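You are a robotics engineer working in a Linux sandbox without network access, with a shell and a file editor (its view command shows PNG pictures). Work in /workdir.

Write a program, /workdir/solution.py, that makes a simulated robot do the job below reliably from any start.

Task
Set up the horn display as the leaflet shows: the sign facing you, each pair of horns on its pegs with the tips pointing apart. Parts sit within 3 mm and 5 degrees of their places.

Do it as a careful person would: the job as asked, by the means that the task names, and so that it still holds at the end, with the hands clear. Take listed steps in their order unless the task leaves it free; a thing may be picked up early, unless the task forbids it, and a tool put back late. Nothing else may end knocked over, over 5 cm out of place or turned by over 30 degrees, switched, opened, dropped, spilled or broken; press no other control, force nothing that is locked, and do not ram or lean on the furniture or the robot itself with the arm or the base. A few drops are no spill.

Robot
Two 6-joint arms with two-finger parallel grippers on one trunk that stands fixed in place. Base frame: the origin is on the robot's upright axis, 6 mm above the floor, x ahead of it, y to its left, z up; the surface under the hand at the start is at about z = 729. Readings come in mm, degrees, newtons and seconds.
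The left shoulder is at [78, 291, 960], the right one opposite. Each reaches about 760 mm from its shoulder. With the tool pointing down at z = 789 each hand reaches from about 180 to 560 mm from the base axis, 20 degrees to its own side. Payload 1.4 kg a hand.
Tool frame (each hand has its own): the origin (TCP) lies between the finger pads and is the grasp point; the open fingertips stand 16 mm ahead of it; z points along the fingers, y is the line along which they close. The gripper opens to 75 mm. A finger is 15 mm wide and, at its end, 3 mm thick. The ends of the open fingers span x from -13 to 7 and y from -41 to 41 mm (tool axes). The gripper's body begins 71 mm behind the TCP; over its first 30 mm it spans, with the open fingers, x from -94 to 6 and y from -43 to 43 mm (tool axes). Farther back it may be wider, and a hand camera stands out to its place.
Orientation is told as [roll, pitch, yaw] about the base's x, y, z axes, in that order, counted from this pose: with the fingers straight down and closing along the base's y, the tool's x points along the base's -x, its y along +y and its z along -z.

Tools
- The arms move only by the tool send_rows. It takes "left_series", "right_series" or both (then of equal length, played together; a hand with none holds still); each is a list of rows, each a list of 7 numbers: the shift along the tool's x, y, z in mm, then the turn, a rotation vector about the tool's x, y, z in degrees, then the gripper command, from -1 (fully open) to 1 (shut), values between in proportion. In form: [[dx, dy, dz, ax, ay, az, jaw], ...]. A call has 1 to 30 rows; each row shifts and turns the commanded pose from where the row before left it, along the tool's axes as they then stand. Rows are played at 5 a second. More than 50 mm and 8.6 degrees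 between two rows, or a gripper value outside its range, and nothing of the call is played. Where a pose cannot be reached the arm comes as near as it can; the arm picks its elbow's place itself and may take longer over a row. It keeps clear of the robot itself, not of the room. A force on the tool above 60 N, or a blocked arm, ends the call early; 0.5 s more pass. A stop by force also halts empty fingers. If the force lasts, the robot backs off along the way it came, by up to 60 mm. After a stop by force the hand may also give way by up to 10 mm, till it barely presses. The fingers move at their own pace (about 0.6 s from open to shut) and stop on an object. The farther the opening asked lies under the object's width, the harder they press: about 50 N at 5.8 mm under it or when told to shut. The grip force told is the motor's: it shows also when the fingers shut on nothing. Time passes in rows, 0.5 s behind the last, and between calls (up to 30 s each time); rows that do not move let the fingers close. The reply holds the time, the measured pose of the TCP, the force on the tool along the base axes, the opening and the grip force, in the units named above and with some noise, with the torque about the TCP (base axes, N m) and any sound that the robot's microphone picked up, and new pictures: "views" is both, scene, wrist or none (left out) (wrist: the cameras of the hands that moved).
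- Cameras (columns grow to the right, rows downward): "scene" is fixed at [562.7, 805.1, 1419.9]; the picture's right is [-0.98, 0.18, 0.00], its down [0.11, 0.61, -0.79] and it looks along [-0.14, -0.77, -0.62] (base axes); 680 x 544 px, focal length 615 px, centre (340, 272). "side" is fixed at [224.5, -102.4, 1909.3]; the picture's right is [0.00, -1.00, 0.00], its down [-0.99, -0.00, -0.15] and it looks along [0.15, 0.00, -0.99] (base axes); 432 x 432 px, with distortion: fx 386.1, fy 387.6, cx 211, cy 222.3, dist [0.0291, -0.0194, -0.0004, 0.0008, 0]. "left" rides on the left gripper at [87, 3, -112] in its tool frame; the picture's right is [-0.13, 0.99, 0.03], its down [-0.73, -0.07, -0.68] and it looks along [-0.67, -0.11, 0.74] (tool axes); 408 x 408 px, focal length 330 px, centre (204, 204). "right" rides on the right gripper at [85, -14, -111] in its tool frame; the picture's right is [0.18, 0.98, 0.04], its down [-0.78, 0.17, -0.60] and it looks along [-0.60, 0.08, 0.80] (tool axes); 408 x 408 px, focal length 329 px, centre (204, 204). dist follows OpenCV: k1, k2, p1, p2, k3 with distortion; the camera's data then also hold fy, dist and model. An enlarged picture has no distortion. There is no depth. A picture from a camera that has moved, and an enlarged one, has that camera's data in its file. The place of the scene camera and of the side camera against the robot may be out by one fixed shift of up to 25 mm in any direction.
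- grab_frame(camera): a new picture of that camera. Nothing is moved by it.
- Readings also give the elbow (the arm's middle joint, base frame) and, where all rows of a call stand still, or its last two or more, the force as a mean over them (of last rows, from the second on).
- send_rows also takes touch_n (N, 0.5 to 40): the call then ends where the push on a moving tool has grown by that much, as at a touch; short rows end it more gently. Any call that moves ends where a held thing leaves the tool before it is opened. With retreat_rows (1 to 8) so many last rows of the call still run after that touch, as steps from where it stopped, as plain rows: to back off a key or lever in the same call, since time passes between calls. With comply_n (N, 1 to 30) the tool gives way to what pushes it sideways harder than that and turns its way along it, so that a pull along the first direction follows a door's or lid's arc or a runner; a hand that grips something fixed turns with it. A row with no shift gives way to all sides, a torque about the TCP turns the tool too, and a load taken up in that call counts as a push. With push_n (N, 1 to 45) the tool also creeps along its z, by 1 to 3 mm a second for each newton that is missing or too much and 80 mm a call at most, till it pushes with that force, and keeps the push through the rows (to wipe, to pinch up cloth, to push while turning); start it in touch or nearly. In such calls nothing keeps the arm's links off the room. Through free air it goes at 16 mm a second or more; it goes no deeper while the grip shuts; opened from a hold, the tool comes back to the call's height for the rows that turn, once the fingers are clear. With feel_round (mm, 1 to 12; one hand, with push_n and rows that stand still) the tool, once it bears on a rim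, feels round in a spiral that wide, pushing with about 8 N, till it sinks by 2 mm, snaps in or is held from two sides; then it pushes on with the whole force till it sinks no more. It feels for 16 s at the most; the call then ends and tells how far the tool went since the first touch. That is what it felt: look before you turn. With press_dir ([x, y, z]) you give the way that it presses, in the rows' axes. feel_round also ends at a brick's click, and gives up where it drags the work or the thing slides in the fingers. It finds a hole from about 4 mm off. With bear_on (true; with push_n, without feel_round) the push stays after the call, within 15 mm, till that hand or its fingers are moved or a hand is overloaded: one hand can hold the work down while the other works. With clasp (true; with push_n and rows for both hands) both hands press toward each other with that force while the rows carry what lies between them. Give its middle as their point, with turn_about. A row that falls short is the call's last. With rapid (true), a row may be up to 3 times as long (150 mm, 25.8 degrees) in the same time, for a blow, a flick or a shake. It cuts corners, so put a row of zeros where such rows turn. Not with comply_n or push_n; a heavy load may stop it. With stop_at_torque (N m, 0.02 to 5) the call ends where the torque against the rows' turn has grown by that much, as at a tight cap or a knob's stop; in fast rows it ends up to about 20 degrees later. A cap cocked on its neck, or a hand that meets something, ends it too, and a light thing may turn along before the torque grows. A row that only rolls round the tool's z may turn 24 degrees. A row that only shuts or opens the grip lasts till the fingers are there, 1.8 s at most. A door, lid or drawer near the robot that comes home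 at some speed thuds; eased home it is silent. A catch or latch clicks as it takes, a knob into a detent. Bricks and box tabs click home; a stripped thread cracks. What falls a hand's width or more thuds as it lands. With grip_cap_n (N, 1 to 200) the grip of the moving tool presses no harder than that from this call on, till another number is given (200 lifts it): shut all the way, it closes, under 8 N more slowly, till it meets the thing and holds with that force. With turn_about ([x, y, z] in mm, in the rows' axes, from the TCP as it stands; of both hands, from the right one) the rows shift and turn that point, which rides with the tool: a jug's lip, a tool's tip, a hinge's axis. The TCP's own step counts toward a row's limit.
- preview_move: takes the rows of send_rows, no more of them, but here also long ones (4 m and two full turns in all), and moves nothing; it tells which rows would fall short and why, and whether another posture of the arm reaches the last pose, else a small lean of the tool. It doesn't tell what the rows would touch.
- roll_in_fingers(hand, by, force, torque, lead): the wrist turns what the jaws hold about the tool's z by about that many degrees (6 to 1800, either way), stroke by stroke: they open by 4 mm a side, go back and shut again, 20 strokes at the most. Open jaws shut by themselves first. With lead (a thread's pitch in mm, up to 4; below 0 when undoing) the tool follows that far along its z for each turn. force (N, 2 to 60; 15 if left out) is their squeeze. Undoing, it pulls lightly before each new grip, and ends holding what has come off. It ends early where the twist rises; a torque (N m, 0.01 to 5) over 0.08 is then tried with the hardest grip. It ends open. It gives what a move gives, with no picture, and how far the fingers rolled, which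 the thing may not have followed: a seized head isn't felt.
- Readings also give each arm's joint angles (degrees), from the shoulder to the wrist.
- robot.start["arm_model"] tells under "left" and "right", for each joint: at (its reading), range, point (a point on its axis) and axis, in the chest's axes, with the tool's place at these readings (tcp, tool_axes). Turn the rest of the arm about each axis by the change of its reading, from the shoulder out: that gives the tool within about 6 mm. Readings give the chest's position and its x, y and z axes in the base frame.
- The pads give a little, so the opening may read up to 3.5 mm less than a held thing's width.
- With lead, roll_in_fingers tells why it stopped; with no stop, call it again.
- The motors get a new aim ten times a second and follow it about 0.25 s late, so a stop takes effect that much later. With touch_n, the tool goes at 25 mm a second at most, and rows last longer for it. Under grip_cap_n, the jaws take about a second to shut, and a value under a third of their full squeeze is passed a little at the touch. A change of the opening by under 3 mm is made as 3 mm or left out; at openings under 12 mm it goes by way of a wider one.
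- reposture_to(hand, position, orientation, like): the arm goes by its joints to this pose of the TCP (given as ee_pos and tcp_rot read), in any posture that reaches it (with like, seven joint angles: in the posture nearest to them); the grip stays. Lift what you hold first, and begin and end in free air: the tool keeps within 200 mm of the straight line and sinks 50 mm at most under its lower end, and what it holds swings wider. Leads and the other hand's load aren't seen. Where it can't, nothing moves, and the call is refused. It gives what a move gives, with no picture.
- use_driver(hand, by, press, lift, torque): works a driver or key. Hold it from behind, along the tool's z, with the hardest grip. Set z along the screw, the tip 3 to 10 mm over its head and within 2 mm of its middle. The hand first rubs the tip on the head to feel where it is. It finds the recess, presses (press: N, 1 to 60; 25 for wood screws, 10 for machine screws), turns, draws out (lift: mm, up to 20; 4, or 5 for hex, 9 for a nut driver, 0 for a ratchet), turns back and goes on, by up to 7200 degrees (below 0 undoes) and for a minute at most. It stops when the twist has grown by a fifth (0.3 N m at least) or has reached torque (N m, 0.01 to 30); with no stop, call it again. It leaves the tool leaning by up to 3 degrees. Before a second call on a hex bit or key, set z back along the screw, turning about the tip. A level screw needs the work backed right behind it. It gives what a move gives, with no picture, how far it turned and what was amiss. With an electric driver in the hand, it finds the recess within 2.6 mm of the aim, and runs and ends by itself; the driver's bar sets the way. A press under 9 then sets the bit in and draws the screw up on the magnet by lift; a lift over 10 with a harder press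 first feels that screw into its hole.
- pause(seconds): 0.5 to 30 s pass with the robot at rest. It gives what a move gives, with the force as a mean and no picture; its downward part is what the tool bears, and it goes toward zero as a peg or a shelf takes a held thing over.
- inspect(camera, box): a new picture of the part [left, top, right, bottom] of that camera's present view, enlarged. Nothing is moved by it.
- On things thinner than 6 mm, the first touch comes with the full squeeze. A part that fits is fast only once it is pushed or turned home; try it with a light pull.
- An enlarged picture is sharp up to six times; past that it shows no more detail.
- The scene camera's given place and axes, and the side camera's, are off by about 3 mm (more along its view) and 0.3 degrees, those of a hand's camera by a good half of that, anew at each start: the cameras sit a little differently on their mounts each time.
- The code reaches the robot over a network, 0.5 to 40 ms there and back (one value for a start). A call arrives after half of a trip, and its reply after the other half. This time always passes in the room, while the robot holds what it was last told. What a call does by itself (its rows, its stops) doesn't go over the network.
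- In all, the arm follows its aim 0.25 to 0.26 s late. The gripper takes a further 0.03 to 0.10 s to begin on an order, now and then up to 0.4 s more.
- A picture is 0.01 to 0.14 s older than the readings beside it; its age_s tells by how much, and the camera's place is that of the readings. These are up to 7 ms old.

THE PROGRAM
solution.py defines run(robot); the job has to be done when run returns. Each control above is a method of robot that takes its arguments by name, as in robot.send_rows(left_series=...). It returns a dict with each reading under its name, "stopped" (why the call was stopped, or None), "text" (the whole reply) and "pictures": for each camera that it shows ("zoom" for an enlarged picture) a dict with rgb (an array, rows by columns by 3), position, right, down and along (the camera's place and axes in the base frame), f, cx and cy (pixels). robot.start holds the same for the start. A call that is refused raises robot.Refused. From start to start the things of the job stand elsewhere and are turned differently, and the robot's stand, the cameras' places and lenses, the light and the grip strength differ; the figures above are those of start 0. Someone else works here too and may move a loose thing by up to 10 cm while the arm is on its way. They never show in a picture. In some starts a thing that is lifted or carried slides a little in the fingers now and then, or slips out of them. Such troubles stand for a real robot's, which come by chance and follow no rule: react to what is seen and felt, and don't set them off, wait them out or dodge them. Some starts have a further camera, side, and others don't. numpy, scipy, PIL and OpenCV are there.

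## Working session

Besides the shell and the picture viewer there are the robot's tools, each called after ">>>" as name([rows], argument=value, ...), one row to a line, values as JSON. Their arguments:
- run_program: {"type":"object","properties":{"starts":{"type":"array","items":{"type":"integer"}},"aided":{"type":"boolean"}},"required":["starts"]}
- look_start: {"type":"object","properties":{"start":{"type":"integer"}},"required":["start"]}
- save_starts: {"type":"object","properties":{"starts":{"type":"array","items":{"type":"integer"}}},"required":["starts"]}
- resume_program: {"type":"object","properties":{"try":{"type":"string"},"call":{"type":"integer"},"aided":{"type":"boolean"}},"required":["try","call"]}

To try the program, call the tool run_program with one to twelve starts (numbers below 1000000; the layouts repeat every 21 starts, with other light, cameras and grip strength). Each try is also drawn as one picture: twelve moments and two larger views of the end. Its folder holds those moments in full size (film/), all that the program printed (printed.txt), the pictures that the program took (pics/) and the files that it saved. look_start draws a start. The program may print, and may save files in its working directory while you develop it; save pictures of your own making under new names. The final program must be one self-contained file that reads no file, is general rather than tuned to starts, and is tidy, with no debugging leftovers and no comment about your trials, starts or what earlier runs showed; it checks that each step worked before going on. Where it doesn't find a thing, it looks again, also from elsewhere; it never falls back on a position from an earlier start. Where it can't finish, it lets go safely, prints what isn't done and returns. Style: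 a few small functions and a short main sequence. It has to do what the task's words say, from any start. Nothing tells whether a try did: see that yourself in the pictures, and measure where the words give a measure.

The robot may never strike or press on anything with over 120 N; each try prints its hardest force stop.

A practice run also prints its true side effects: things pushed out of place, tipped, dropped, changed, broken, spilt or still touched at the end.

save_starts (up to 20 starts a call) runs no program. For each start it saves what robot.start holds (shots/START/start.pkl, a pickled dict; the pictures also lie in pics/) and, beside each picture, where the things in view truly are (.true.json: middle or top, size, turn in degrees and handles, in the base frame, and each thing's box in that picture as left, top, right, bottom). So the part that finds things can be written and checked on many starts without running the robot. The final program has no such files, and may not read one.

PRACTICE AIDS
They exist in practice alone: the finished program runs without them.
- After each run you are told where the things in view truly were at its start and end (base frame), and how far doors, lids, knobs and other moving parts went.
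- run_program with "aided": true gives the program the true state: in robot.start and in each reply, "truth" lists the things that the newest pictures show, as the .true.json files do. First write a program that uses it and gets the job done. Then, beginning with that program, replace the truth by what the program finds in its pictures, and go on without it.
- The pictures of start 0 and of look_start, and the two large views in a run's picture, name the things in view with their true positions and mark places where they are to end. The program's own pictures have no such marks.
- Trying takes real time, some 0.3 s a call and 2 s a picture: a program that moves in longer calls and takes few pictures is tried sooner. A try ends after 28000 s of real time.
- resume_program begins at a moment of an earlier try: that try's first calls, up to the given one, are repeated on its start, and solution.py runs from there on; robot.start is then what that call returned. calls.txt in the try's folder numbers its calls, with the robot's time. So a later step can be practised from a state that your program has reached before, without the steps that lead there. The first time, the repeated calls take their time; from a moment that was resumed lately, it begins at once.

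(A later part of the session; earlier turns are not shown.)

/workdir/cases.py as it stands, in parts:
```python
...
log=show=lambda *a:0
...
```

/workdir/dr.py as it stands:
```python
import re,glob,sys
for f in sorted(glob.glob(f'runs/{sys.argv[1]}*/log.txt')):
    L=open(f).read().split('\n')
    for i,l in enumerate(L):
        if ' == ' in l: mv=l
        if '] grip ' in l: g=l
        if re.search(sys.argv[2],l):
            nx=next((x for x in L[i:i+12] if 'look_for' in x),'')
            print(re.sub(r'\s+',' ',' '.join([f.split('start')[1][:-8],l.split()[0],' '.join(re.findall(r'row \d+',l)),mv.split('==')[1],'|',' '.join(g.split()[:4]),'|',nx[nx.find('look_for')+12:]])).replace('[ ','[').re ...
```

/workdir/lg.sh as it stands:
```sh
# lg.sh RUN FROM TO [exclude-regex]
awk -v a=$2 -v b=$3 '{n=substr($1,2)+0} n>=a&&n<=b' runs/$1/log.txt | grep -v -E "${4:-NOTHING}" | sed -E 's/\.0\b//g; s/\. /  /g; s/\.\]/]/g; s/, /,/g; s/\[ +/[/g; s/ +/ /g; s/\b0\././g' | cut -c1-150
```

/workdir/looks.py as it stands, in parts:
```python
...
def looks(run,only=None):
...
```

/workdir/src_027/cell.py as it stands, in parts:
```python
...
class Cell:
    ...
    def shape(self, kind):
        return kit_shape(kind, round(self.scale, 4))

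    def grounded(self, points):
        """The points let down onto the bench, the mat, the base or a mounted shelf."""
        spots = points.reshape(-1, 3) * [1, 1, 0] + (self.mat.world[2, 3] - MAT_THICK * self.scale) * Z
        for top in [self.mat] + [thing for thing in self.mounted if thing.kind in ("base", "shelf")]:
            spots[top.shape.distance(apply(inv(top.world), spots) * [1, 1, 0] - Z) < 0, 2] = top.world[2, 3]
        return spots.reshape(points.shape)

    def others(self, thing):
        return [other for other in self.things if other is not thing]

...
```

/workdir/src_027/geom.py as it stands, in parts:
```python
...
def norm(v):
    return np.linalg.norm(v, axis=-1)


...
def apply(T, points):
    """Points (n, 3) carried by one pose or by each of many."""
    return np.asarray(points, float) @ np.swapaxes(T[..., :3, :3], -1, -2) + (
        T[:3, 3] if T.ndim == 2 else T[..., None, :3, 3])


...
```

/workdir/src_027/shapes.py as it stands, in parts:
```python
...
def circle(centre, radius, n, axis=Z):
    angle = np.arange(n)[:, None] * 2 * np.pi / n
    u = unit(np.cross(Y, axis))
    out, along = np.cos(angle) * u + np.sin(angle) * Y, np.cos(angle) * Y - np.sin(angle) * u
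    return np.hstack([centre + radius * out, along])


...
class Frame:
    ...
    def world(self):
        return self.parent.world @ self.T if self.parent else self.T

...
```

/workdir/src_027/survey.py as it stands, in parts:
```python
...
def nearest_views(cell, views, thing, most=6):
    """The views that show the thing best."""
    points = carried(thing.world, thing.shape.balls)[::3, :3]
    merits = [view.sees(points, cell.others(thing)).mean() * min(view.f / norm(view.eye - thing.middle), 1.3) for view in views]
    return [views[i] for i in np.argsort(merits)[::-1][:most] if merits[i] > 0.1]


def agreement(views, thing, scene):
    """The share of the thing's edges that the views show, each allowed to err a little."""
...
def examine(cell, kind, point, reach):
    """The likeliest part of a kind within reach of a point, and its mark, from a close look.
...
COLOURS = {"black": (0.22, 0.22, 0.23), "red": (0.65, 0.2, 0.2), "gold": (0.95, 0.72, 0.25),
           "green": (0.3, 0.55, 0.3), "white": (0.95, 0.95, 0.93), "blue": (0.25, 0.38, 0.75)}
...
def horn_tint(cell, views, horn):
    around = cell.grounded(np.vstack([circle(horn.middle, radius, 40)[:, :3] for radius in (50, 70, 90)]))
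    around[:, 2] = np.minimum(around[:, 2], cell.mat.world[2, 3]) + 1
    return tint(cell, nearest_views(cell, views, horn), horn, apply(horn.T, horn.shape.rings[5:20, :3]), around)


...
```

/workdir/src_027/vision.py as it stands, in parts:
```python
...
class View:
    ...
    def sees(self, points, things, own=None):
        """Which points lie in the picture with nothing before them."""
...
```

```bash
cd /workdir; cat src/arm.py; sed -n 1,110p src/vision.py
```

```text
# ---------------------------------------------------------------- one arm
# How far an arm may differ from its readings: joint zeros, sag, the tool's seat, the shoulder's seat.
FLAW_SIZES = np.array([[0.7, 0.7, 0.7, 3, 3, 3], [0, 0.04, 0.08, 0.25, 0.3, 0],
                       [1.5, 1.5, 1.5, 0.25, 0.25, 0.25], [2, 2, 2, 0.3, 0.3, 0.3]])
SOFTNESS = np.array([1, 1, 1, 9, 9, 9])
HOME = np.array([0.0, 5, 13, -18, 0, 0])
HOME_LEVERS = (frames("left", HOME + np.eye(6))[-1] - frames("left", HOME)[-1])[:, :3, 3]


def shifting(q, shift):
    """The joint turns that shift the tool a little without turning it; a stretched arm manages only a part."""
    a, cos, sin = np.moveaxis(np.radians(q), -1, 0), np.cos, np.sin
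    pitch, bend = a[1] + a[2] + a[3], a[2] + np.arctan2(LINKS[3, 0], LINKS[3, 2])
    lean, length, lever = a[1] + 0.49 * bend, 516 * cos(bend / 2), 258 * sin(bend / 2)
    swing = (shift[1] * cos(a[0]) - shift[0] * sin(a[0])) / np.maximum(20 + length * sin(lean) - 74 * sin(pitch), 10)
    roll = -swing * cos(pitch) / np.maximum(cos(a[4]), 0.02)
    tip = roll * sin(a[4])
    out = shift[0] * cos(a[0]) + shift[1] * sin(a[0]) + 74 * tip * cos(pitch)
    up = shift[2] - 74 * tip * sin(pitch)
    nod = (out * cos(lean) - up * sin(lean)) / np.maximum(length, 60)
    fold = -(out * sin(lean) + up * cos(lean)) / np.maximum(lever, 2)
    turns = np.degrees(np.stack([swing, nod - 0.49 * fold, fold, tip - nod - 0.51 * fold, swing * sin(pitch), roll], -1))
    return turns / np.maximum(abs(turns).max(-1, keepdims=True) / 8, 1)


def joint_errors(q, flaws):
    """By how much the joints differ from their readings, which are right for the tool's place at home."""
    a = np.radians(q)
    pitch = a[..., 1:4].sum(-1)
    wrist = -np.sin(pitch) * (1 + 0.7 * np.cos(a[..., 4]))
    elbow = wrist + 5.5 * np.cos(a[..., 1] + a[..., 2] - 0.25)
    loads = [0 * pitch, elbow + 9 * np.sin(a[..., 1]), elbow, wrist, -0.75 * np.sin(a[..., 4]) * np.cos(pitch), 0 * pitch]
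    return flaws[0] + flaws[1] * np.stack(loads, -1) + shifting(q, -flaws[0] @ HOME_LEVERS)


def shoulder_error(hand, flaws):
    return pose(SHOULDER[hand]) @ step(flaws[3]) @ pose(-SHOULDER[hand])


def true_frames(hand, q, flaws):
    seat = shoulder_error(hand, flaws)
    *links, tool = (seat @ T for T in frames(hand, q + joint_errors(q, flaws)))
    return links + [tool @ step(flaws[2])]


class Trouble(Exception):
    """A step did not work out."""


class Arm:
    """An arm with its readings, its measured flaws, its camera and what it holds."""

    def __init__(self, robot, hand):
        self.robot, self.hand, self.held, self.jaw = robot, hand, None, FULL_OPEN
        self.flaws, self.bias, self.held_width, self.doubts = np.zeros((4, 6)), np.eye(4), 0.0, 0
        self.read(robot.start)
        self.aim = self.sensed
        self.mount = self.told_mount = inv(self.sensed) @ camera_pose(robot.start["pictures"][hand])
        self.hand_balls = hand_balls(self.mount[:3, 3])
        self.rest = np.array([20.0 if hand == "left" else -20.0, -18, 8, -5, 0, 0])

    def read(self, reply):
        turned = Rotation.from_euler("xyz", reply[self.hand + "_tcp_rot"], degrees=True).as_matrix()
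        self.posture, self.opening = joints_of(self.hand, reply), reply[self.hand + "_grip_width"]
        self.sense(pose(reply[self.hand + "_ee_pos"], turned @ DOWN))

    def sense(self, sensed):
        """Renew the tool's frame from a reading of its pose."""
        self.sensed = sensed
        self.modelled = self.corrected(sensed, self.posture, self.flaws)
        self.tool = Frame(self.modelled @ self.bias, hand_shape(round(self.opening)))
        if self.held:
            self.held.parent = self.tool

    def locate(self, T):
        """Take it that the tool truly has this pose, and errs alike nearby."""
        self.bias = step(offset(self.modelled, T))
        self.sense(self.sensed)

    def corrected(self, sensed, q, flaws):
        return sensed @ inv(frames(self.hand, q)[-1]) @ true_frames(self.hand, q, flaws)[-1]

    def reach(self, T):
        """The joint readings at which the tool truly has these poses, and the room to the limits."""
        true, room = solve_arm(self.hand, inv(shoulder_error(self.hand, self.flaws)) @ T
                               @ inv(step(self.flaws[2]) @ self.bias))
        q = true - self.flaws[0]
        for _ in range(5):
            q = true - joint_errors(q, self.flaws)
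        return q, np.minimum(room, np.minimum(q - LOW, HIGH - q).min(-1))

    def hand_parts(self, T=None, opening=FULL_OPEN):
        """The hand and its camera, where they are now or at another pose."""
        tool = self.tool if T is None else Frame(T, hand_shape(round(min(opening, FULL_OPEN))))
        return [tool, Frame(self.mount, CAMERA_BODY, tool)]

    def parts(self, q=None, opening=FULL_OPEN):
        """The arm's bodies, where they are now or in another posture."""
        links = true_frames(self.hand, self.posture if q is None else q, self.flaws)
        return self.hand_parts(None if q is None else links[-1], opening) + [Frame(links[j], shape) for j, shape in LIMBS.items()]

    def rest_toward(self, point):
        """Let the arm rest, from now on, with its camera on a point."""
        x, y, _ = point - SHOULDER[self.hand]
        self.rest = np.array([np.clip(np.degrees(np.arctan2(y, x)), -40, 40), -17, 14, -6, 0, 0])

    def opened(self, opening):
        return self.hand_balls[:, :4] + np.multiply.outer(opening / 2, np.outer(self.hand_balls[:, 4], (0, 1, 0, 0)))

    def balls(self, q, opening, load=None):
        """Balls that fill the arm and its load in each posture."""
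        links = true_frames(self.hand, q, self.flaws)
        tool = links[-1] @ self.bias
        groups = [carried(links[j], np.array(balls, float)) for j, balls in LIMB_BALLS.items()]
        groups += [carried(tool, self.opened(np.minimum(opening, FULL_OPEN)))]
        return np.concatenate(groups + ([carried(tool @ load.T, load.shape.balls)] if load else []), -2)

    def gaps(self, q, balls, obstacles, far=30.0):
        """How far each of the arm's balls is from the obstacles and, beyond the wrist, from the upper arm."""
        local = apply(inv(frames(self.hand, q)[1]), balls[..., :3])
        own = norm(local - np.clip(local, 0, LINKS[2])) - balls[..., 3] - UPPER_ARM_GIRTH
        own[..., :LIMB_BALL_COUNT] = far
        return np.minimum(own, clearance(balls[..., None, :], obstacles, far))

    @property
    def lag(self):
        """How far the tool stands off its command."""
        return self.sensed[:3, 3] - self.aim[:3, 3]

    def drift(self, point):
        """How far a point on the tool skids sideways for each mm that it is pressed down on a smooth face."""
        moved = frames(self.hand, self.posture + np.eye(6))[-1] - frames(self.hand, self.posture)[-1]
        levers = apply(moved @ inv(self.tool.T), [point])[:, 0]
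        give = SOFTNESS * levers[:, 2] @ levers
        return give / give[2] - Z

    def send(self, steps, jaw=None, **options):
        """Play steps of the tool, while the jaws go evenly to another opening if one is given."""
        before, self.jaw = self.jaw, self.jaw if jaw is None else min(jaw, FULL_OPEN)
        rows = np.column_stack([steps, 1 - 2 * np.linspace(before, self.jaw, len(steps) + 1)[1:] / FULL_OPEN]).tolist()
        for first in range(0, len(rows), 30):
            reply = self.robot.send_rows(**{self.hand + "_series": rows[first:first + 30]}, **options)
            self.read(reply)
            self.aim = functools.reduce(np.matmul, step(steps[first:first + 30]), self.aim)
            if reply["stopped"] or "out of reach" in reply["text"]:
                self.aim = self.sensed
                log('STOP', reply["stopped"], reply["text"][-400:])
                raise Trouble(f"the {self.hand} arm was stopped ({reply['stopped'] or 'out of reach'})")

    def follow(self, postures, paces):
        """Go through closely spaced postures, at so many mm a row."""
        poses = frames(self.hand, postures)[-1]
        moves = offset(poses[:-1], poses[1:])
        rows = np.max([norm(moves[:, :3]) / paces[1:], norm(moves[:, 3:]) / np.minimum(paces[1:] / 3, 7.6),
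                       abs(np.diff(postures, axis=0)).max(1) / 11], 0)
        clock = np.concatenate([[0], np.cumsum(rows + 1e-6)])
        ticks = np.linspace(0, clock[-1], int(clock[-1]) + 2)
        poses = frames(self.hand, np.column_stack([np.interp(ticks, clock, q) for q in postures.T]))[-1]
        poses = poses @ step(np.linspace(offset(poses[0], self.aim), 0, len(poses)))
        self.send(offset(poses[:-1], poses[1:]))

    def slide(self, T, pace=15.0, **options):
        """Go straight to a pose nearby, at so many mm a row."""
        here, there = frames(self.hand, self.reach(np.array([self.tool.T, T]))[0])[-1]
        move = offset(here, there)
        rows = int(max(norm(move[:3]) / pace, norm(move[3:]) / min(pace / 3, 8))) + 1
        poses = between(here, there, np.linspace(0, 1, rows + 1))
        self.send(offset(poses[:-1], poses[1:]), **options)

    def trace(self, poses):
        """Go through close poses, one in each row."""
        poses = frames(self.hand, self.reach(np.concatenate([[self.tool.T], poses]))[0])[-1]
        self.send(offset(poses[:-1], poses[1:]))

    def set_jaw(self, opening, **options):
        self.send(np.zeros((1, 6)), opening, **options)
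# ---------------------------------------------------------------- measuring in pictures
CONTRAST = np.array([[0.33, 0.33, 0.33], [1.0, -1.0, 0.0], [0.5, 0.5, -1.0]], np.float32).T


def slopes(rows):
    """How fast brightness and hue change along rows of pixels."""
    return norm(ndimage.gaussian_filter1d(np.log(rows + 25) @ CONTRAST, 0.9, axis=1, order=1))


def camera_pose(picture):
    u, _, v = np.linalg.svd(np.array([picture["right"], picture["down"], picture["along"]]).T)
    return pose(picture["position"], u @ v)


class View:
    """One picture, the frame of its camera, and the robot's parts that may hide things in it."""

    def __init__(self, picture, camera, screens=()):
        self.rgb, self.camera, self.screens = picture["rgb"], camera, list(screens)
        self.f, self.centre = picture["f"], np.array([picture["cx"], picture["cy"]]) - 0.5
        self.size = np.array(self.rgb.shape[1::-1])

    @property
    def eye(self):
        return self.camera.world[:3, 3]

    def grain(self):
        """The usual contrast between neighbouring pixels."""
        return np.median(slopes(cv2.blur(self.rgb.astype(np.float32), (1, 5))[::5]))

    def project(self, points):
        v = apply(inv(self.camera.world), points)
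        return v[..., :2] / np.maximum(v[..., 2:], 1e-3) * self.f + self.centre

    def rays(self, pixels):
        v = (np.asarray(pixels) - self.centre) / self.f
        return np.concatenate([v, np.ones_like(v[..., :1])], -1) @ self.camera.world[:3, :3].T

    def window(self, points):
        """The box round the points that is worth enlarging: six times at most, all without points."""
        low, high = 0 * self.size, self.size
        if points is not None:
            pixels = np.clip(self.project(points), 0, self.size)
            half = self.size * np.clip((np.ptp(pixels, axis=0) / self.size).max() + 0.06, 1 / 6, 1) / 2
            middle = np.clip((pixels.min(0) + pixels.max(0)) / 2, half, self.size - half)
            low, high = middle - half, middle + half
        return [round(float(edge)) for edge in (*low, *high)]

    def sees(self, points, things, own=None):
        """Which points lie in the picture with nothing before them."""
        pixels, eye = self.project(points), self.eye
        seen = ((pixels > 2) & (pixels < self.size - 3)).all(1)
        for thing in self.screens + list(things):
            back = inv(thing.world)
            grow = -0.05 if thing is own else 2.0 if thing in self.screens else 0.3
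            seen[seen] = ~thing.shape.hides(apply(back, eye), apply(back, points[seen]), grow)
        return seen

    def sample(self, pixels, image=None):
        flat = np.clip(pixels, -9, 9999).astype(np.float32).reshape(-1, 2)
        grid = np.resize(flat, (len(flat) // 1000 + 1, 1000, 2))
        image = self.rgb if image is None else image
        out = cv2.remap(image, grid, None, cv2.INTER_LINEAR, borderMode=cv2.BORDER_REPLICATE)
        return out.reshape((-1,) + image.shape[2:])[:len(flat)].reshape(pixels.shape[:-1] + image.shape[2:])


def edge_peaks(view, pixels, normals, per_mm, reach, keep=5):
    """Offsets and strengths (0 to 1) of the clearest edges along each normal."""
    stride = max(1.0, reach / 40)
    offsets = np.arange(-int(reach / stride) - 3, int(reach / stride) + 4) * stride
    along = normals[:, ::-1] * [1, -1] * np.clip(0.6 * per_mm, 1, 2)[:, None]
    taps = pixels[:, None] + offsets[:, None] * normals[:, None]
    slope = slopes(sum(view.sample(taps + along[:, None] * d).astype(np.float32) for d in range(-2, 3)) / 5)
    before, mid, after = slope[:, 1:-3], slope[:, 2:-2], slope[:, 3:-1]
    peak = np.where((mid > before) & (mid >= after), mid, 0)
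    place = offsets[2:-2] + stride * 0.5 * (after - before) / np.maximum(2 * mid - before - after, 1e-6)
    peak[peak < 0.4 * ndimage.maximum_filter1d(peak, 7, axis=1)] = 0
    best = np.argsort(-peak, 1)[:, :keep]
    peak = np.take_along_axis(peak, best, 1) ** 2
    noise = max(0.006, 3 * view.grain) ** 2
    return np.where(peak > 0, np.take_along_axis(place, best, 1), 0), peak / (peak + noise)


def edge_terms(view, thing, scene, free, wide, slack):
    """For the thing's visible edge points: how they shift with the free frames, edges nearby, and how plain they should be."""
    W, C = thing.world, view.camera.world
    eye = apply(inv(W), view.eye)
    local = thing.shape.outline(eye)
    plain = np.pad(thing.shape.plainness(eye), (0, len(local) - len(thing.shape.edges)), constant_values=1)
    points = apply(W, local[:, :3])
    seen = view.sees(points, scene if thing in scene else [thing, *scene], thing)
    seen &= norm(np.cross(unit(points - view.eye), local[:, 3:] @ W[:3, :3].T)) > 0.2
    if not seen.any():
        return None
    points = points[seen]
    pixels = view.project(points)
    normals = unit(view.project(points + 0.1 * local[seen, 3:] @ W[:3, :3].T) - pixels)[:, ::-1] * [1, -1]
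    per_mm = view.f / ((points - view.eye) @ C[:3, 2])
    pull = np.column_stack([normals, -(normals * (pixels - view.centre)).sum(1) / view.f])
    pull = per_mm[:, None] * pull @ C[:3, :3].T
    columns = []
    for frame, sigma in free.items():
        F = frame.world
        force = pull @ F[:3, :3] * (thing.rides_on(frame) - view.camera.rides_on(frame))
        columns.append(np.hstack([force, np.radians(np.cross(apply(inv(F), points), force))]) * sigma)
    J = np.hstack(columns)
    reach = min(5 + wide * np.percentile(norm(J), 90), 120)
    noise = np.hypot(0.5, max(thing.shape.rough, slack) * per_mm)
    return (J, *edge_peaks(view, pixels, normals, per_mm, reach), noise), plain[seen] / (plain[seen].sum() + 25)
```

```bash
cd /workdir; cat > tmp/a.py <<'E'
from looks import *
np.set_printoptions(precision=1,suppress=True,linewidth=160)
for run,ns in (('027_start76',[1256]),('027_start64',[949])):
  for n,line,cell,views,point,tr in looks(run,ns):
    print(line)
    cell.things=[t for t in cell.things if t.kind!='horn' or t in cell.mounted or agreement(views,t,cell.things)>.6 and norm(t.middle-point)>45]
    dev.close_views=lambda *a:views
    m,t=dev.examine(cell,'horn',point,110)
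    print(m,t.middle,t.colour,horn_tint(cell,views,t))
    around = cell.grounded(np.vstack([circle(t.middle, radius, 40)[:, :3] for radius in (50, 70, 90)]))
    around[:, 2] = np.minimum(around[:, 2], cell.mat.world[2, 3]) + 1
    pts=apply(t.T, t.shape.rings[5:20, :3])
    for v in views: print(v.sees(pts,cell.others(t)).sum(),v.sees(around,cell.others(t)).sum())
    print(len(nearest_views(cell,views,t)))
E
python - < tmp/a.py
```

```text
(no output)
```

```bash
cd /workdir; grep -n "look_for" runs/027_start76/log.txt runs/027_start64/log.txt | sed -E 's/ +/ /g' | cut -c1-170
```

```text
runs/027_start76/log.txt:347:[750] look_for 110 0.77 [ 8.6 119.9 -244.8 44.9 85.6 38.3] blue blue
runs/027_start76/log.txt:357:[776] look_for 110 0.82 [-1.7 -0.9 -0.2 2.5 2.8 2.8] blue blue
runs/027_start76/log.txt:369:[804] look_for 110 0.8 [ -0.1 0.3 -10.7 -0.7 2.3 -9.7] blue blue
runs/027_start76/log.txt:379:[833] look_for 110 0.8 [ 0.4 1.1 -0.1 -1.6 1.1 -14.2] blue blue
runs/027_start76/log.txt:389:[862] look_for 110 0.81 [ -1.7 -1.3 0.3 -3.4 0.5 -12. ] blue blue
runs/027_start76/log.txt:399:[890] look_for 110 0.8 [ 0.1 0.9 -0.1 -1.7 0.9 -16.1] blue blue
runs/027_start76/log.txt:419:[928] look_for 20 0.84 [-0.7 -0.7 -0.8 0. -0. 6.1] blue blue
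runs/027_start76/log.txt:435:[961] look_for 110 0.83 [ 114.8 139. -155.5 100.2 -5.3 -16.3] blue blue
runs/027_start76/log.txt:461:[1000] look_for 20 0.8 [-1.3 -3.3 2. 3. -2.1 -2.5] blue blue
runs/027_start76/log.txt:485:[1029] look_for 110 0.8 [ 1.1 -80.5 45.9 66.3 4.8 135.9] blue blue
runs/027_start76/log.txt:510:[1067] look_for 20 0.84 [-5.3 -0.8 -0.9 0. -0. -2.4] blue blue
runs/027_start76/log.txt:563:[1143] look_for 110 0.8 [ 80.3 -66.3 -60.2 -112.7 0.2 -72.9] red red
runs/027_start76/log.txt:638:[1242] look_for 20 0.84 [ -1. 5.7 -1. 0. 0. -40.2] green green
runs/027_start76/log.txt:662:[1270] look_for 110 0.77 [ 24.2 -12.8 -137.3 -88.7 19. -91.2] green white
runs/027_start76/log.txt:679:[1301] look_for 110 0.85 [ 9.3 -12.8 -74.9 -17.8 -5.2 -12. ] green green
runs/027_start76/log.txt:733:[1385] look_for 20 0.79 [-0.7 3.8 3.7 -2.7 2.4 4.7] red red
runs/027_start76/log.txt:815:[1572] look_for 20 0.82 [ 3.5 -6. -0.9 0. 0. -18.1] green green
runs/027_start76/log.txt:881:[1675] look_for 110 0.85 [ -7.4 -38.1 -237.8 -59.8 59.5 -83.9] white white
runs/027_start76/log.txt:902:[1711] look_for 20 0.75 [ 2.1 -6.3 0.4 -0. -0. 1.3] white white
runs/027_start76/log.txt:990:[1848] look_for 20 0.82 [ 0.8 1.8 2.7 -3.1 -1.3 -4.1] white white
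runs/027_start76/log.txt:1013:[1885] look_for 20 0.76 [-1.1 5.4 0.5 0. 0. 5.3] white white
runs/027_start76/log.txt:1078:[1990] look_for 20 0.82 [-0.3 -0.1 -1.8 -0. 0. 3. ] gold gold
runs/027_start64/log.txt:283:[690] look_for 20 0.84 [ 1.7 -4.4 0. 0. 0. 0.4] black black
runs/027_start64/log.txt:372:[839] look_for 110 0.72 [ -52.3 3.3 -150.3 -16.9 -110.9 -21.8] black black
runs/027_start64/log.txt:388:[874] look_for 110 0.8 [-19.1 8.8 10.2 42.2 0.1 -1.5] black white
runs/027_start64/log.txt:419:[963] look_for 110 0.69 [ -6. -35.7 -31.9 -31.8 -25.6 -113.8] black white
runs/027_start64/log.txt:454:[1055] look_for 20 0.82 [ 3.7 2.8 -1.3 -0. 0. 11.9] black black
runs/027_start64/log.txt:508:[1137] look_for 20 0.8 [-1.7 -5.5 0.4 -0. -0.1 -3.4] red red
runs/027_start64/log.txt:637:[1338] look_for 110 0.41 [ 55.9 -155.7 -278.2 6.6 -3.5 -160.1] gold white
runs/027_start64/log.txt:977:[2296] look_for 110 0.45 [-108.8 21.5 -10.9 -10. 80.2 52.8] gold black
runs/027_start64/log.txt:1007:[2599] look_for 110 0.43 [ 2.9 9. 14. -22.4 -133.1 110.8] gold gold
```

```bash
cd /workdir; sed -i 's/\[1256\]/[1270]/; s/\[949\]/[874,963]/' tmp/a.py; python - < tmp/a.py; bash lg.sh 027_start76 735 930 "ease|meas"
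```

```text
[1270] look_for 110 0.77 [  24.2  -12.8 -137.3  -88.7   19.   -91.2] green white
0.7684948537146672 [379.3  65.9 762.8] white [-0.5 -0.  -0.5]
15 81
15 72
15 82
3
[874] look_for 110 0.8 [-19.1   8.8  10.2  42.2   0.1  -1.5] black white
0.7961744326889885 [611.4 237.5 756.2] white [-0.7 -0.7 -0.7]
15 104
15 98
15 104
3
[963] look_for 110 0.69 [  -6.   -35.7  -31.9  -31.8  -25.6 -113.8] black white
0.7172451726249574 [641.1 268.9 776.1] red [-0.2 -1.2 -0.9]
15 117
6 104
15 106
3
[735] TROUBLE test drop
[743] follow_base .72 [0 -.2 -1.3 .2 .1 .1] .76
[750] look_for 110 .77 [8.6 119.9 -244.8 44.9 85.6 38.3] blue blue
[750] == set down 22.47 left horn blue [-5.6 9.9 39.9] [5.1 -5.8 -6.4] [4.5 3.9 0 ]
[761] TROUBLE something is in the way to the horn
[768] follow_base .69 [.5 .4 .1 0 .3 -0 ] .75
[776] look_for 110 .82 [-1.7 -.9 -.2 2.5 2.8 2.8] blue blue
[776] == set down 21.61 left horn blue [-1.3 10.8 51.1] [5.3 -6.4 -5.6] [4.6 3.9 0 ]
[786] settle 1 .76 F[1.5,-.3,.9] g26.8/0 lag[-.4 1 -.5]
[788] grip 0 15.96 [.5 -.4 .6 0 .1 -.2] F[1.3,-.1,.3] g0/12 lag[-1.4 1.4 .5]
[788] TROUBLE the fingers missed the horn
[796] follow_base .67 [.6 -.2 .2 -.1 .1 -0 ] .74
[804] look_for 110 .8 [-.1 .3 -10.7 -.7 2.3 -9.7] blue blue
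[804] == mount 15.6 right horn blue [-6.2 13.7 33.2] [5.4 -8 -2.4] [0 0 0]
[820] TROUBLE something is in the way of the right hand
[827] follow_base .74 [.2 0 -.9 .1 .2 0 ] .75
[833] look_for 110 .8 [.4 1.1 -.1 -1.6 1.1 -14.2] blue blue
[833] == mount 15.12 right horn blue [-6.7 13.8 31.4] [5.7 -8.1 -1.4] [0 0 0]
[849] TROUBLE something is in the way of the right hand
[856] follow_base .73 [0 0 -.8 .1 .2 .1] .75
[862] look_for 110 .81 [-1.7 -1.3 .3 -3.4 .5 -12 ] blue blue
[862] == mount 17.35 right horn blue [-6.2 13.7 33.2] [5.4 -8 -2.4] [0 0 0]
[877] TROUBLE something is in the way of the right hand
[884] follow_base .75 [0 .1 -.9 .2 .3 .1] .75
[890] look_for 110 .8 [.1 .9 -.1 -1.7 .9 -16.1] blue blue
[890] == set down 18.93 left horn blue [-3.2 7.6 39.1] [4.4 -5.4 -7.1] [2.3 1.9 0 ]
[903] settle 3 .86 F[-.6,1.9,3.9] g33/0 lag[-5.1 -.1 2.9]
[905] grip 22.2 23.29 [-1.1 1.7 .4 -.4 -.5 .6] F[.6,-1.2,1.6] g22.2/16 lag[-2.5 -.8 2.1]
[919] down [1.7 -1.6 4.4 -.2 -.6 -.1]
[928] look_for 20 .84 [-.7 -.7 -.8 0 -0 6.1] blue blue
[928] == mount 2.03 right horn blue [.2 5.2 28.7] [2.2 -7.4 -6.4] [0 0 0]
```

```bash
cd /workdir; cat > tmp/a.py <<'E'
from looks import *
np.set_printoptions(precision=2,suppress=True,linewidth=160)
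out=[]
for run in sorted(glob.glob('runs/027_start*')):
  run=run[5:];k=0
  for n,line,cell,views,point,tr in looks(run):
    if 'look_for 20' not in line: continue
    k+=1
    if k>5: break
    cell.things=[t for t in cell.things if t.kind!='horn' or t in cell.mounted or agreement(views,t,cell.things)>.6 and norm(t.middle-point)>45]
    dev.close_views=lambda *a:views
    m,t=dev.examine(cell,'horn',point,20)
    if m>.7:
        c=line.split()[-2];ti=horn_tint(cell,views,t);out.append((c,ti));print(run[9:],n,c,t.colour,ti,ti-np.log(COLOURS[c]),flush=True)
import pickle;pickle.dump(out,open('tmp/tints.pkl','wb'))
E
timeout 570 python - < tmp/a.py | sort -k3,3
```

```text
101 582 black black [-1.28 -1.32 -1.3 ] [0.23 0.2  0.17]
101 646 black black [-1.31 -1.38 -1.34] [0.2  0.14 0.13]
63 910 black black [-1.15 -1.17 -1.13] [0.36 0.34 0.34]
64 1055 black black [-1.01 -1.02 -0.99] [0.51 0.49 0.48]
64 690 black black [-0.97 -0.97 -0.92] [0.54 0.54 0.55]
83 601 black black [-1.05 -1.06 -1.01] [0.47 0.45 0.46]
83 752 black black [-0.88 -0.87 -0.83] [0.63 0.65 0.64]
84 731 black black [-0.96 -0.93 -0.84] [0.56 0.59 0.63]
91 860 black black [-1.41 -1.4  -1.4 ] [0.1  0.11 0.07]
101 1465 blue blue [-1.36 -0.98 -0.49] [ 0.03 -0.01 -0.2 ]
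101 1642 blue blue [-1.27 -0.75 -0.24] [0.12 0.22 0.05]
101 1720 blue blue [-1.17 -0.68 -0.17] [0.22 0.28 0.12]
69 1102 blue blue [-1.13 -0.79 -0.12] [0.26 0.17 0.17]
69 1170 blue blue [-1.05 -0.69 -0.01] [0.33 0.27 0.28]
69 844 blue blue [-0.95 -0.6   0.1 ] [0.44 0.36 0.39]
76 1000 blue blue [-0.98 -0.57  0.01] [0.41 0.4  0.3 ]
76 1067 blue blue [-1.22 -0.78 -0.19] [0.17 0.19 0.1 ]
76 928 blue blue [-1.29 -0.87 -0.35] [ 0.1   0.1  -0.06]
86 1311 blue blue [-1.32 -1.01 -0.52] [ 0.06 -0.04 -0.24]
98 1532 blue blue [-0.83 -0.6   0.11] [0.55 0.37 0.4 ]
98 1615 blue blue [-1.17 -0.88 -0.26] [0.22 0.08 0.03]
79 1362 gold gold [ 0.1  -0.24 -1.31] [0.15 0.09 0.07]
79 1494 gold gold [ 0.22 -0.07 -0.87] [0.27 0.26 0.51]
79 1686 gold gold [ 0.1  -0.18 -1.31] [0.15 0.14 0.08]
91 1043 gold gold [ 0.28  0.05 -0.64] [0.33 0.38 0.75]
91 1078 gold gold [-0.15 -0.42 -1.19] [-0.1  -0.09  0.2 ]
91 730 gold gold [-0.02 -0.32 -1.14] [0.03 0.01 0.24]
91 971 gold gold [-0.09 -0.35 -1.07] [-0.04 -0.02  0.32]
95 2088 gold gold [ 0.08 -0.15 -1.4 ] [ 0.14  0.18 -0.01]
69 1494 green green [-0.74 -0.01 -0.6 ] [0.47 0.58 0.6 ]
76 1242 green green [-1.04 -0.41 -1.1 ] [0.16 0.19 0.1 ]
79 1223 green green [-0.95 -0.34 -1.18] [0.25 0.26 0.02]
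86 1130 green green [-0.77 -0.28 -0.76] [0.43 0.32 0.44]
95 1294 green green [-0.83 -0.26 -0.89] [0.38 0.34 0.31]
95 1471 green white [-0.42  0.05 -0.39] [0.78 0.65 0.81]
98 1197 green green [-1.27 -0.6  -1.09] [-0.06  0.    0.12]
98 1269 green green [-1.12 -0.53 -0.98] [0.09 0.07 0.22]
63 1017 red white [-0.33 -0.89 -0.79] [0.1  0.72 0.82]
63 1200 red red [-0.19 -1.04 -0.88] [0.25 0.57 0.73]
63 1551 red red [-0.02 -0.9  -0.73] [0.41 0.71 0.88]
63 1595 red red [ 0.04 -0.82 -0.64] [0.47 0.79 0.97]
64 1137 red red [-0.1  -1.17 -0.93] [0.33 0.44 0.68]
69 1272 red red [-0.23 -1.27 -1.9 ] [ 0.2   0.34 -0.29]
76 1385 red red [-0.2  -1.2  -1.12] [0.23 0.41 0.49]
84 1130 red red [-0.28 -1.   -0.8 ] [0.15 0.61 0.81]
84 836 red red [-0.29 -1.21 -0.92] [0.14 0.4  0.69]
84 990 red red [-0.05 -0.98 -0.64] [0.39 0.63 0.97]
86 888 red red [-0.32 -1.13 -1.14] [0.11 0.48 0.47]
95 792 red red [-0.03 -0.78 -0.91] [0.4  0.83 0.7 ]
95 824 red red [-0.17 -1.1  -1.32] [0.26 0.51 0.29]
```

```bash
cd /workdir; ls runs/027_start76/dbg | awk '{n=substr($1,1,4)+0} n>750&&n<880' | tr '\n' ' '; bash lg.sh 027_start76 804 821
```

```text
0755.jpg 0758.jpg 0780.jpg 0783.jpg 0807.jpg 0810.jpg 0836.jpg 0839.jpg 0865.jpg 0868.jpg [804] look_for 110 .8 [-.1 .3 -10.7 -.7 2.3 -9.7] blue blue
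[804] == mount 15.6 right horn blue [-6.2 13.7 33.2] [5.4 -8 -2.4] [0 0 0]
[807] meas horn [1.57] [[.86,107]] seat [.3 -.2 -0 .7 -.7 7.3] piv [1.2 .6 .8]
[808] ease [2.2 -6 -12.1] push [.4 .1 -.4] [-1.2,-2,.4]
[809] ease [4.3 -12 -24.2] push [1.9 -.3 1.7] [-.5,-.1,1.1]
[810] meas horn [1.58] [[.87,108]] seat [.2 0 -.1 .6 -.4 3.7] piv [-.5 1.3 -.1]
[811] ease [-2 -4 -11.3] push [-.1 -.9 -.1] [-1.1,0,0]
[812] ease [-3.9 -8 -22.5] push [-1.3 -.7 1.2] [-.9,-.1,.2]
[820] TROUBLE something is in the way of the right hand
```

```bash
cd /workdir; python dr.py 02[5-7] "slipped out" | cut -c1-170; cat exp12.py | tail -25
```

```text
91 [1594] set down 3.51 left horn blue [7.1 -7.5 56.1] [4.4 6 -6.7] [0 0 0.] | [1582] grip 29.7 31.0 | 0.52 [-12.2 122.6 -31.6 -132.4 -19.1 -98.6] blue white
        globals()['Cell']=_Cell;cell,d=load_state(robot,open('/workdir/resume.txt').read().split()[0]);DEV['colours']=d['colours'];REC.n=d['n'] if type(REC).__name__!='Replay' else 0
    else: cell=_Cell(robot)
    return cell
def survey(cell):
    if 'colours' not in DEV: DEV['colours']=_survey(cell)
    return DEV['colours']
def fill(cell,P):
    if occupant(cell,P): return
    cell.robot.pause(seconds=0.5);dump_state(cell,'state%d.pkl'%REC.n,colours=DEV['colours']);log('#####',P.name,REC.last['time_s'])
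    DEV['k']=DEV.get('k',0)+1
    if DEV['k']>COUNT or _os.path.exists('/workdir/STOP') and type(REC).__name__!='Replay': raise Trouble('dev stop')
    _fill(cell,P)
def main(robot):
    _run(robot)
    if 'colours' in DEV and robot.truth: judge(robot,DEV['colours'])
COUNT=60
_follow=Arm.follow
def follow(self,postures,paces):
    rng=DEV.setdefault('rng',np.random.default_rng(int(REC.start['left_ee_pos'][0]*10)))
    if self.held and self.held.kind=='horn' and len(postures)>14 and DEV.get('drops',0)<4 and rng.random()<.3:
        DEV['drops']=DEV.get('drops',0)+1;k=int(rng.integers(3,len(postures)+1));_follow(self,postures[:k],paces[:k])
        log('INJECTED DROP',offset(cell.base.T,self.held.world)[:3]);self.set_jaw(self.opening+10);self.set_jaw(0)
        raise Trouble('test drop')
    _follow(self,postures,paces)
Arm.follow=follow
```

```bash
cd /workdir; grep -h TROUBLE runs/02[5-7]*/log.txt | sed -E 's/^\[[0-9]+\] //' | sort | uniq -c | sort -rn | cut -c1-160; python dr.py "02[3-7]" "STOP.*(left the|slip|no longer|lost)" | cut -c1-170
```

```text
     44 TROUBLE test drop
      5 TROUBLE the fingers missed the sign
      4 TROUBLE the right arm was stopped (stopped in row 5 (right hand): the held thing left the tool; the commanded pose is now the measured one)
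      4 TROUBLE the horn has slid in the fingers
      4 TROUBLE the fingers missed the horn
      4 TROUBLE something is in the way of the right hand
      3 TROUBLE the sign did not go into its joints
      3 TROUBLE the horn is not where it should be
      2 TROUBLE the right arm was stopped (stopped in row 4 (right hand): the held thing left the tool; the commanded pose is now the measured one)
      2 TROUBLE the horn did not go into its joints
      2 TROUBLE something is in the way to the horn
      2 TROUBLE something is in the way of the left hand
      1 TROUBLE the side is not where it should be
      1 TROUBLE the side is not in its place
      1 TROUBLE the side did not go into its joints
      1 TROUBLE the shelf has slid in the fingers
      1 TROUBLE the right arm was stopped (stopped in row 2 (right hand): the held thing left the tool; the commanded pose is now the measured one)
      1 TROUBLE the right arm was stopped (stopped in row 13 (right hand): the held thing left the tool; the commanded pose is now the measured one)
      1 TROUBLE the place for the side is not where it should be
      1 TROUBLE the left arm was stopped (stopped in row 9 (left hand): the held thing left the tool; the commanded pose is now the measured one)
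      1 TROUBLE the left arm was stopped (stopped in row 6 (left hand): the held thing left the tool; the commanded pose is now the measured one)
      1 TROUBLE the left arm was stopped (stopped in row 5 (left hand): the held thing left the tool; the commanded pose is now the measured one)
      1 TROUBLE the left arm was stopped (stopped in row 4 (left hand): the held thing left the tool; the commanded pose is now the measured one)
      1 TROUBLE the left arm was stopped (stopped in row 27 (left hand): the held thing left the tool; the commanded pose is now the measured one)
      1 TROUBLE the left arm was stopped (stopped in row 22 (left hand): the held thing left the tool; the commanded pose is now the measured one)
      1 TROUBLE the left arm was stopped (stopped in row 11 (left hand): the held thing left the tool; the commanded pose is now the measured one)
      1 TROUBLE the left arm was stopped (stopped in row 1 (left hand): the held thing left the tool; the commanded pose is now the measured one)
      1 TROUBLE the left arm was stopped (out of reach)
      1 TROUBLE the horn is not in its place
      1 TROUBLE the horn has slipped out of the fingers
27 [743] row 5 mount 2.09 left horn black [2.5 5.7 29.4] [-1 -8.1 -5.8] [0 0 0.] | [738] grip 27.4 28.02 | 0.63 [60 68.5 -152.9 83.2 43.8 3.4]
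71 [971] row 4 mount 2.47 right horn green [1.3 5.5 29.3] [0.6 -7.9 -6.1] [0 0 0.] | [966] grip 26.8 28.26 | 0.74 [59.3 -22.1 -149.2 -0.8 -0 5.1]
76 [963] row 5 mount 1.97 right horn red [4 -4.2 21.9] [-4.9 6 -6.3] [0 0 0.] | [959] grip 27.8 29.0 | 0.8 [49.7 -10.6 -195.8 -86.7 41.9 -8.6]
76 [1271] row 4 set down 8.71 right horn white [-3.4 7.5 16.1] [3 -6.8 -6.7] [11 4.9 0] | [1269] grip 28.8 30.05 | 0.69 [13.1 -21.6 0.2 1.7 3.1 55.6]
76 [1539] row 4 set down 17.4 left horn gold [-4.9 -7.4 31] [7.2 6.7 -1.8] [-14.3 15.4 0] | [1538] grip 25.5 24.8 | 0.47 [30.6 4.9 63.6 158.3 74.7 -36.1]
64 [949] row 1 set down 13.72 left horn black [19.6 0.9 48.6] [-8.5 -0.6 -5.2] [0.4 -6 0] | [851] grip 29.0 29.77 | 0.69 [-6 -35.7 -31.9 -31.8 -25.6 -113.8] black white
69 [708] row 5 mount 2.11 left horn black [3.7 5.5 29.3] [-2.7 -7.9 -5.5] [0 0 0.] | [703] grip 27.8 28.13 | 0.87 [24.4 -5.9 -147.5 -10 4.4 -8.1] black black
76 [1015] row 9 mount 3.17 left horn blue [0.9 10.8 20.7] [-0.2 -9.8 -2.1] [0 0 0.] | [1011] grip 27.0 28.23 | 0.8 [1.1 -80.5 45.9 66.3 4.8 135.9] blue blue
76 [1129] row 5 mount 3.98 right horn red [-0.5 1.8 36.4] [5.9 -2.5 -7.7] [0 0 0.] | [1125] grip 23.0 24.78 | 0.8 [80.3 -66.3 -60.2 -112.7 0.2 -72.9] red red
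76 [1204] row 6 set down 4.65 left horn green [4.8 -2.8 29.8] [-4.4 4 -8] [-0 -0 0.] | [1200] grip 27.0 27.79 | 
76 [1256] row 11 mount 3.66 left horn green [-1.8 -3.8 22.8] [3.3 5.4 -7.7] [0 0 0.] | [1252] grip 28.2 29.29 | 0.77 [24.2 -12.8 -137.3 -88.7 19 -91.2] green white
76 [1660] row 13 mount 1.83 right horn white [2.9 4.3 22.5] [-3.3 -6.1 -7.2] [0 0 0.] | [1655] grip 28.5 29.29 | 0.85 [-7.4 -38.1 -237.8 -59.8 59.5 -83.9] white white
83 [1102] row 2 set down 3.91 right horn white [23.8 4.3 70.5] [-2.5 -6.9 -6.8] [0 0 0.] | [1054] grip 27.4 29.05 | 0.8 [5.5 16.5 2 0.4 0.3 -85.2] white white
91 [989] row 22 mount 2.45 left horn gold [-1.3 6.7 14.5] [2 -9.6 -2.1] [0 0 0.] | [984] grip 29.1 30.52 | 0.8 [49.8 -107.9 -212.9 54.1 -100 111.7] gold gold
91 [1555] row 5 mount 2.09 right horn blue [0.5 4.8 30] [1.8 -6.8 -7.1] [0 0 0.] | [1550] grip 28.2 28.18 | 0.81 [-43.9 12.8 -65.1 -78.7 60.7 -38.5] blue blue
91 [1586] row 27 set down 9.32 left horn blue [-4.9 -6.6 16.4] [4.4 6 -6.7] [-9.7 7.1 0] | [1582] grip 29.7 31.0 | 
91 [1588] row 3 set down 9.32 left horn blue [-4.9 -6.6 16.4] [4.4 6 -6.7] [-9.7 7.1 0] | [1582] grip 29.7 31.0 | 
95 [648] row 5 mount 1.86 right horn red [1.8 -4.6 30.7] [0.1 6.5 -7.6] [0 0 0.] | [644] grip 28.1 28.59 | 0.75 [56.2 -42.2 -176.1 -95.2 40.6 -37.4] red red
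```

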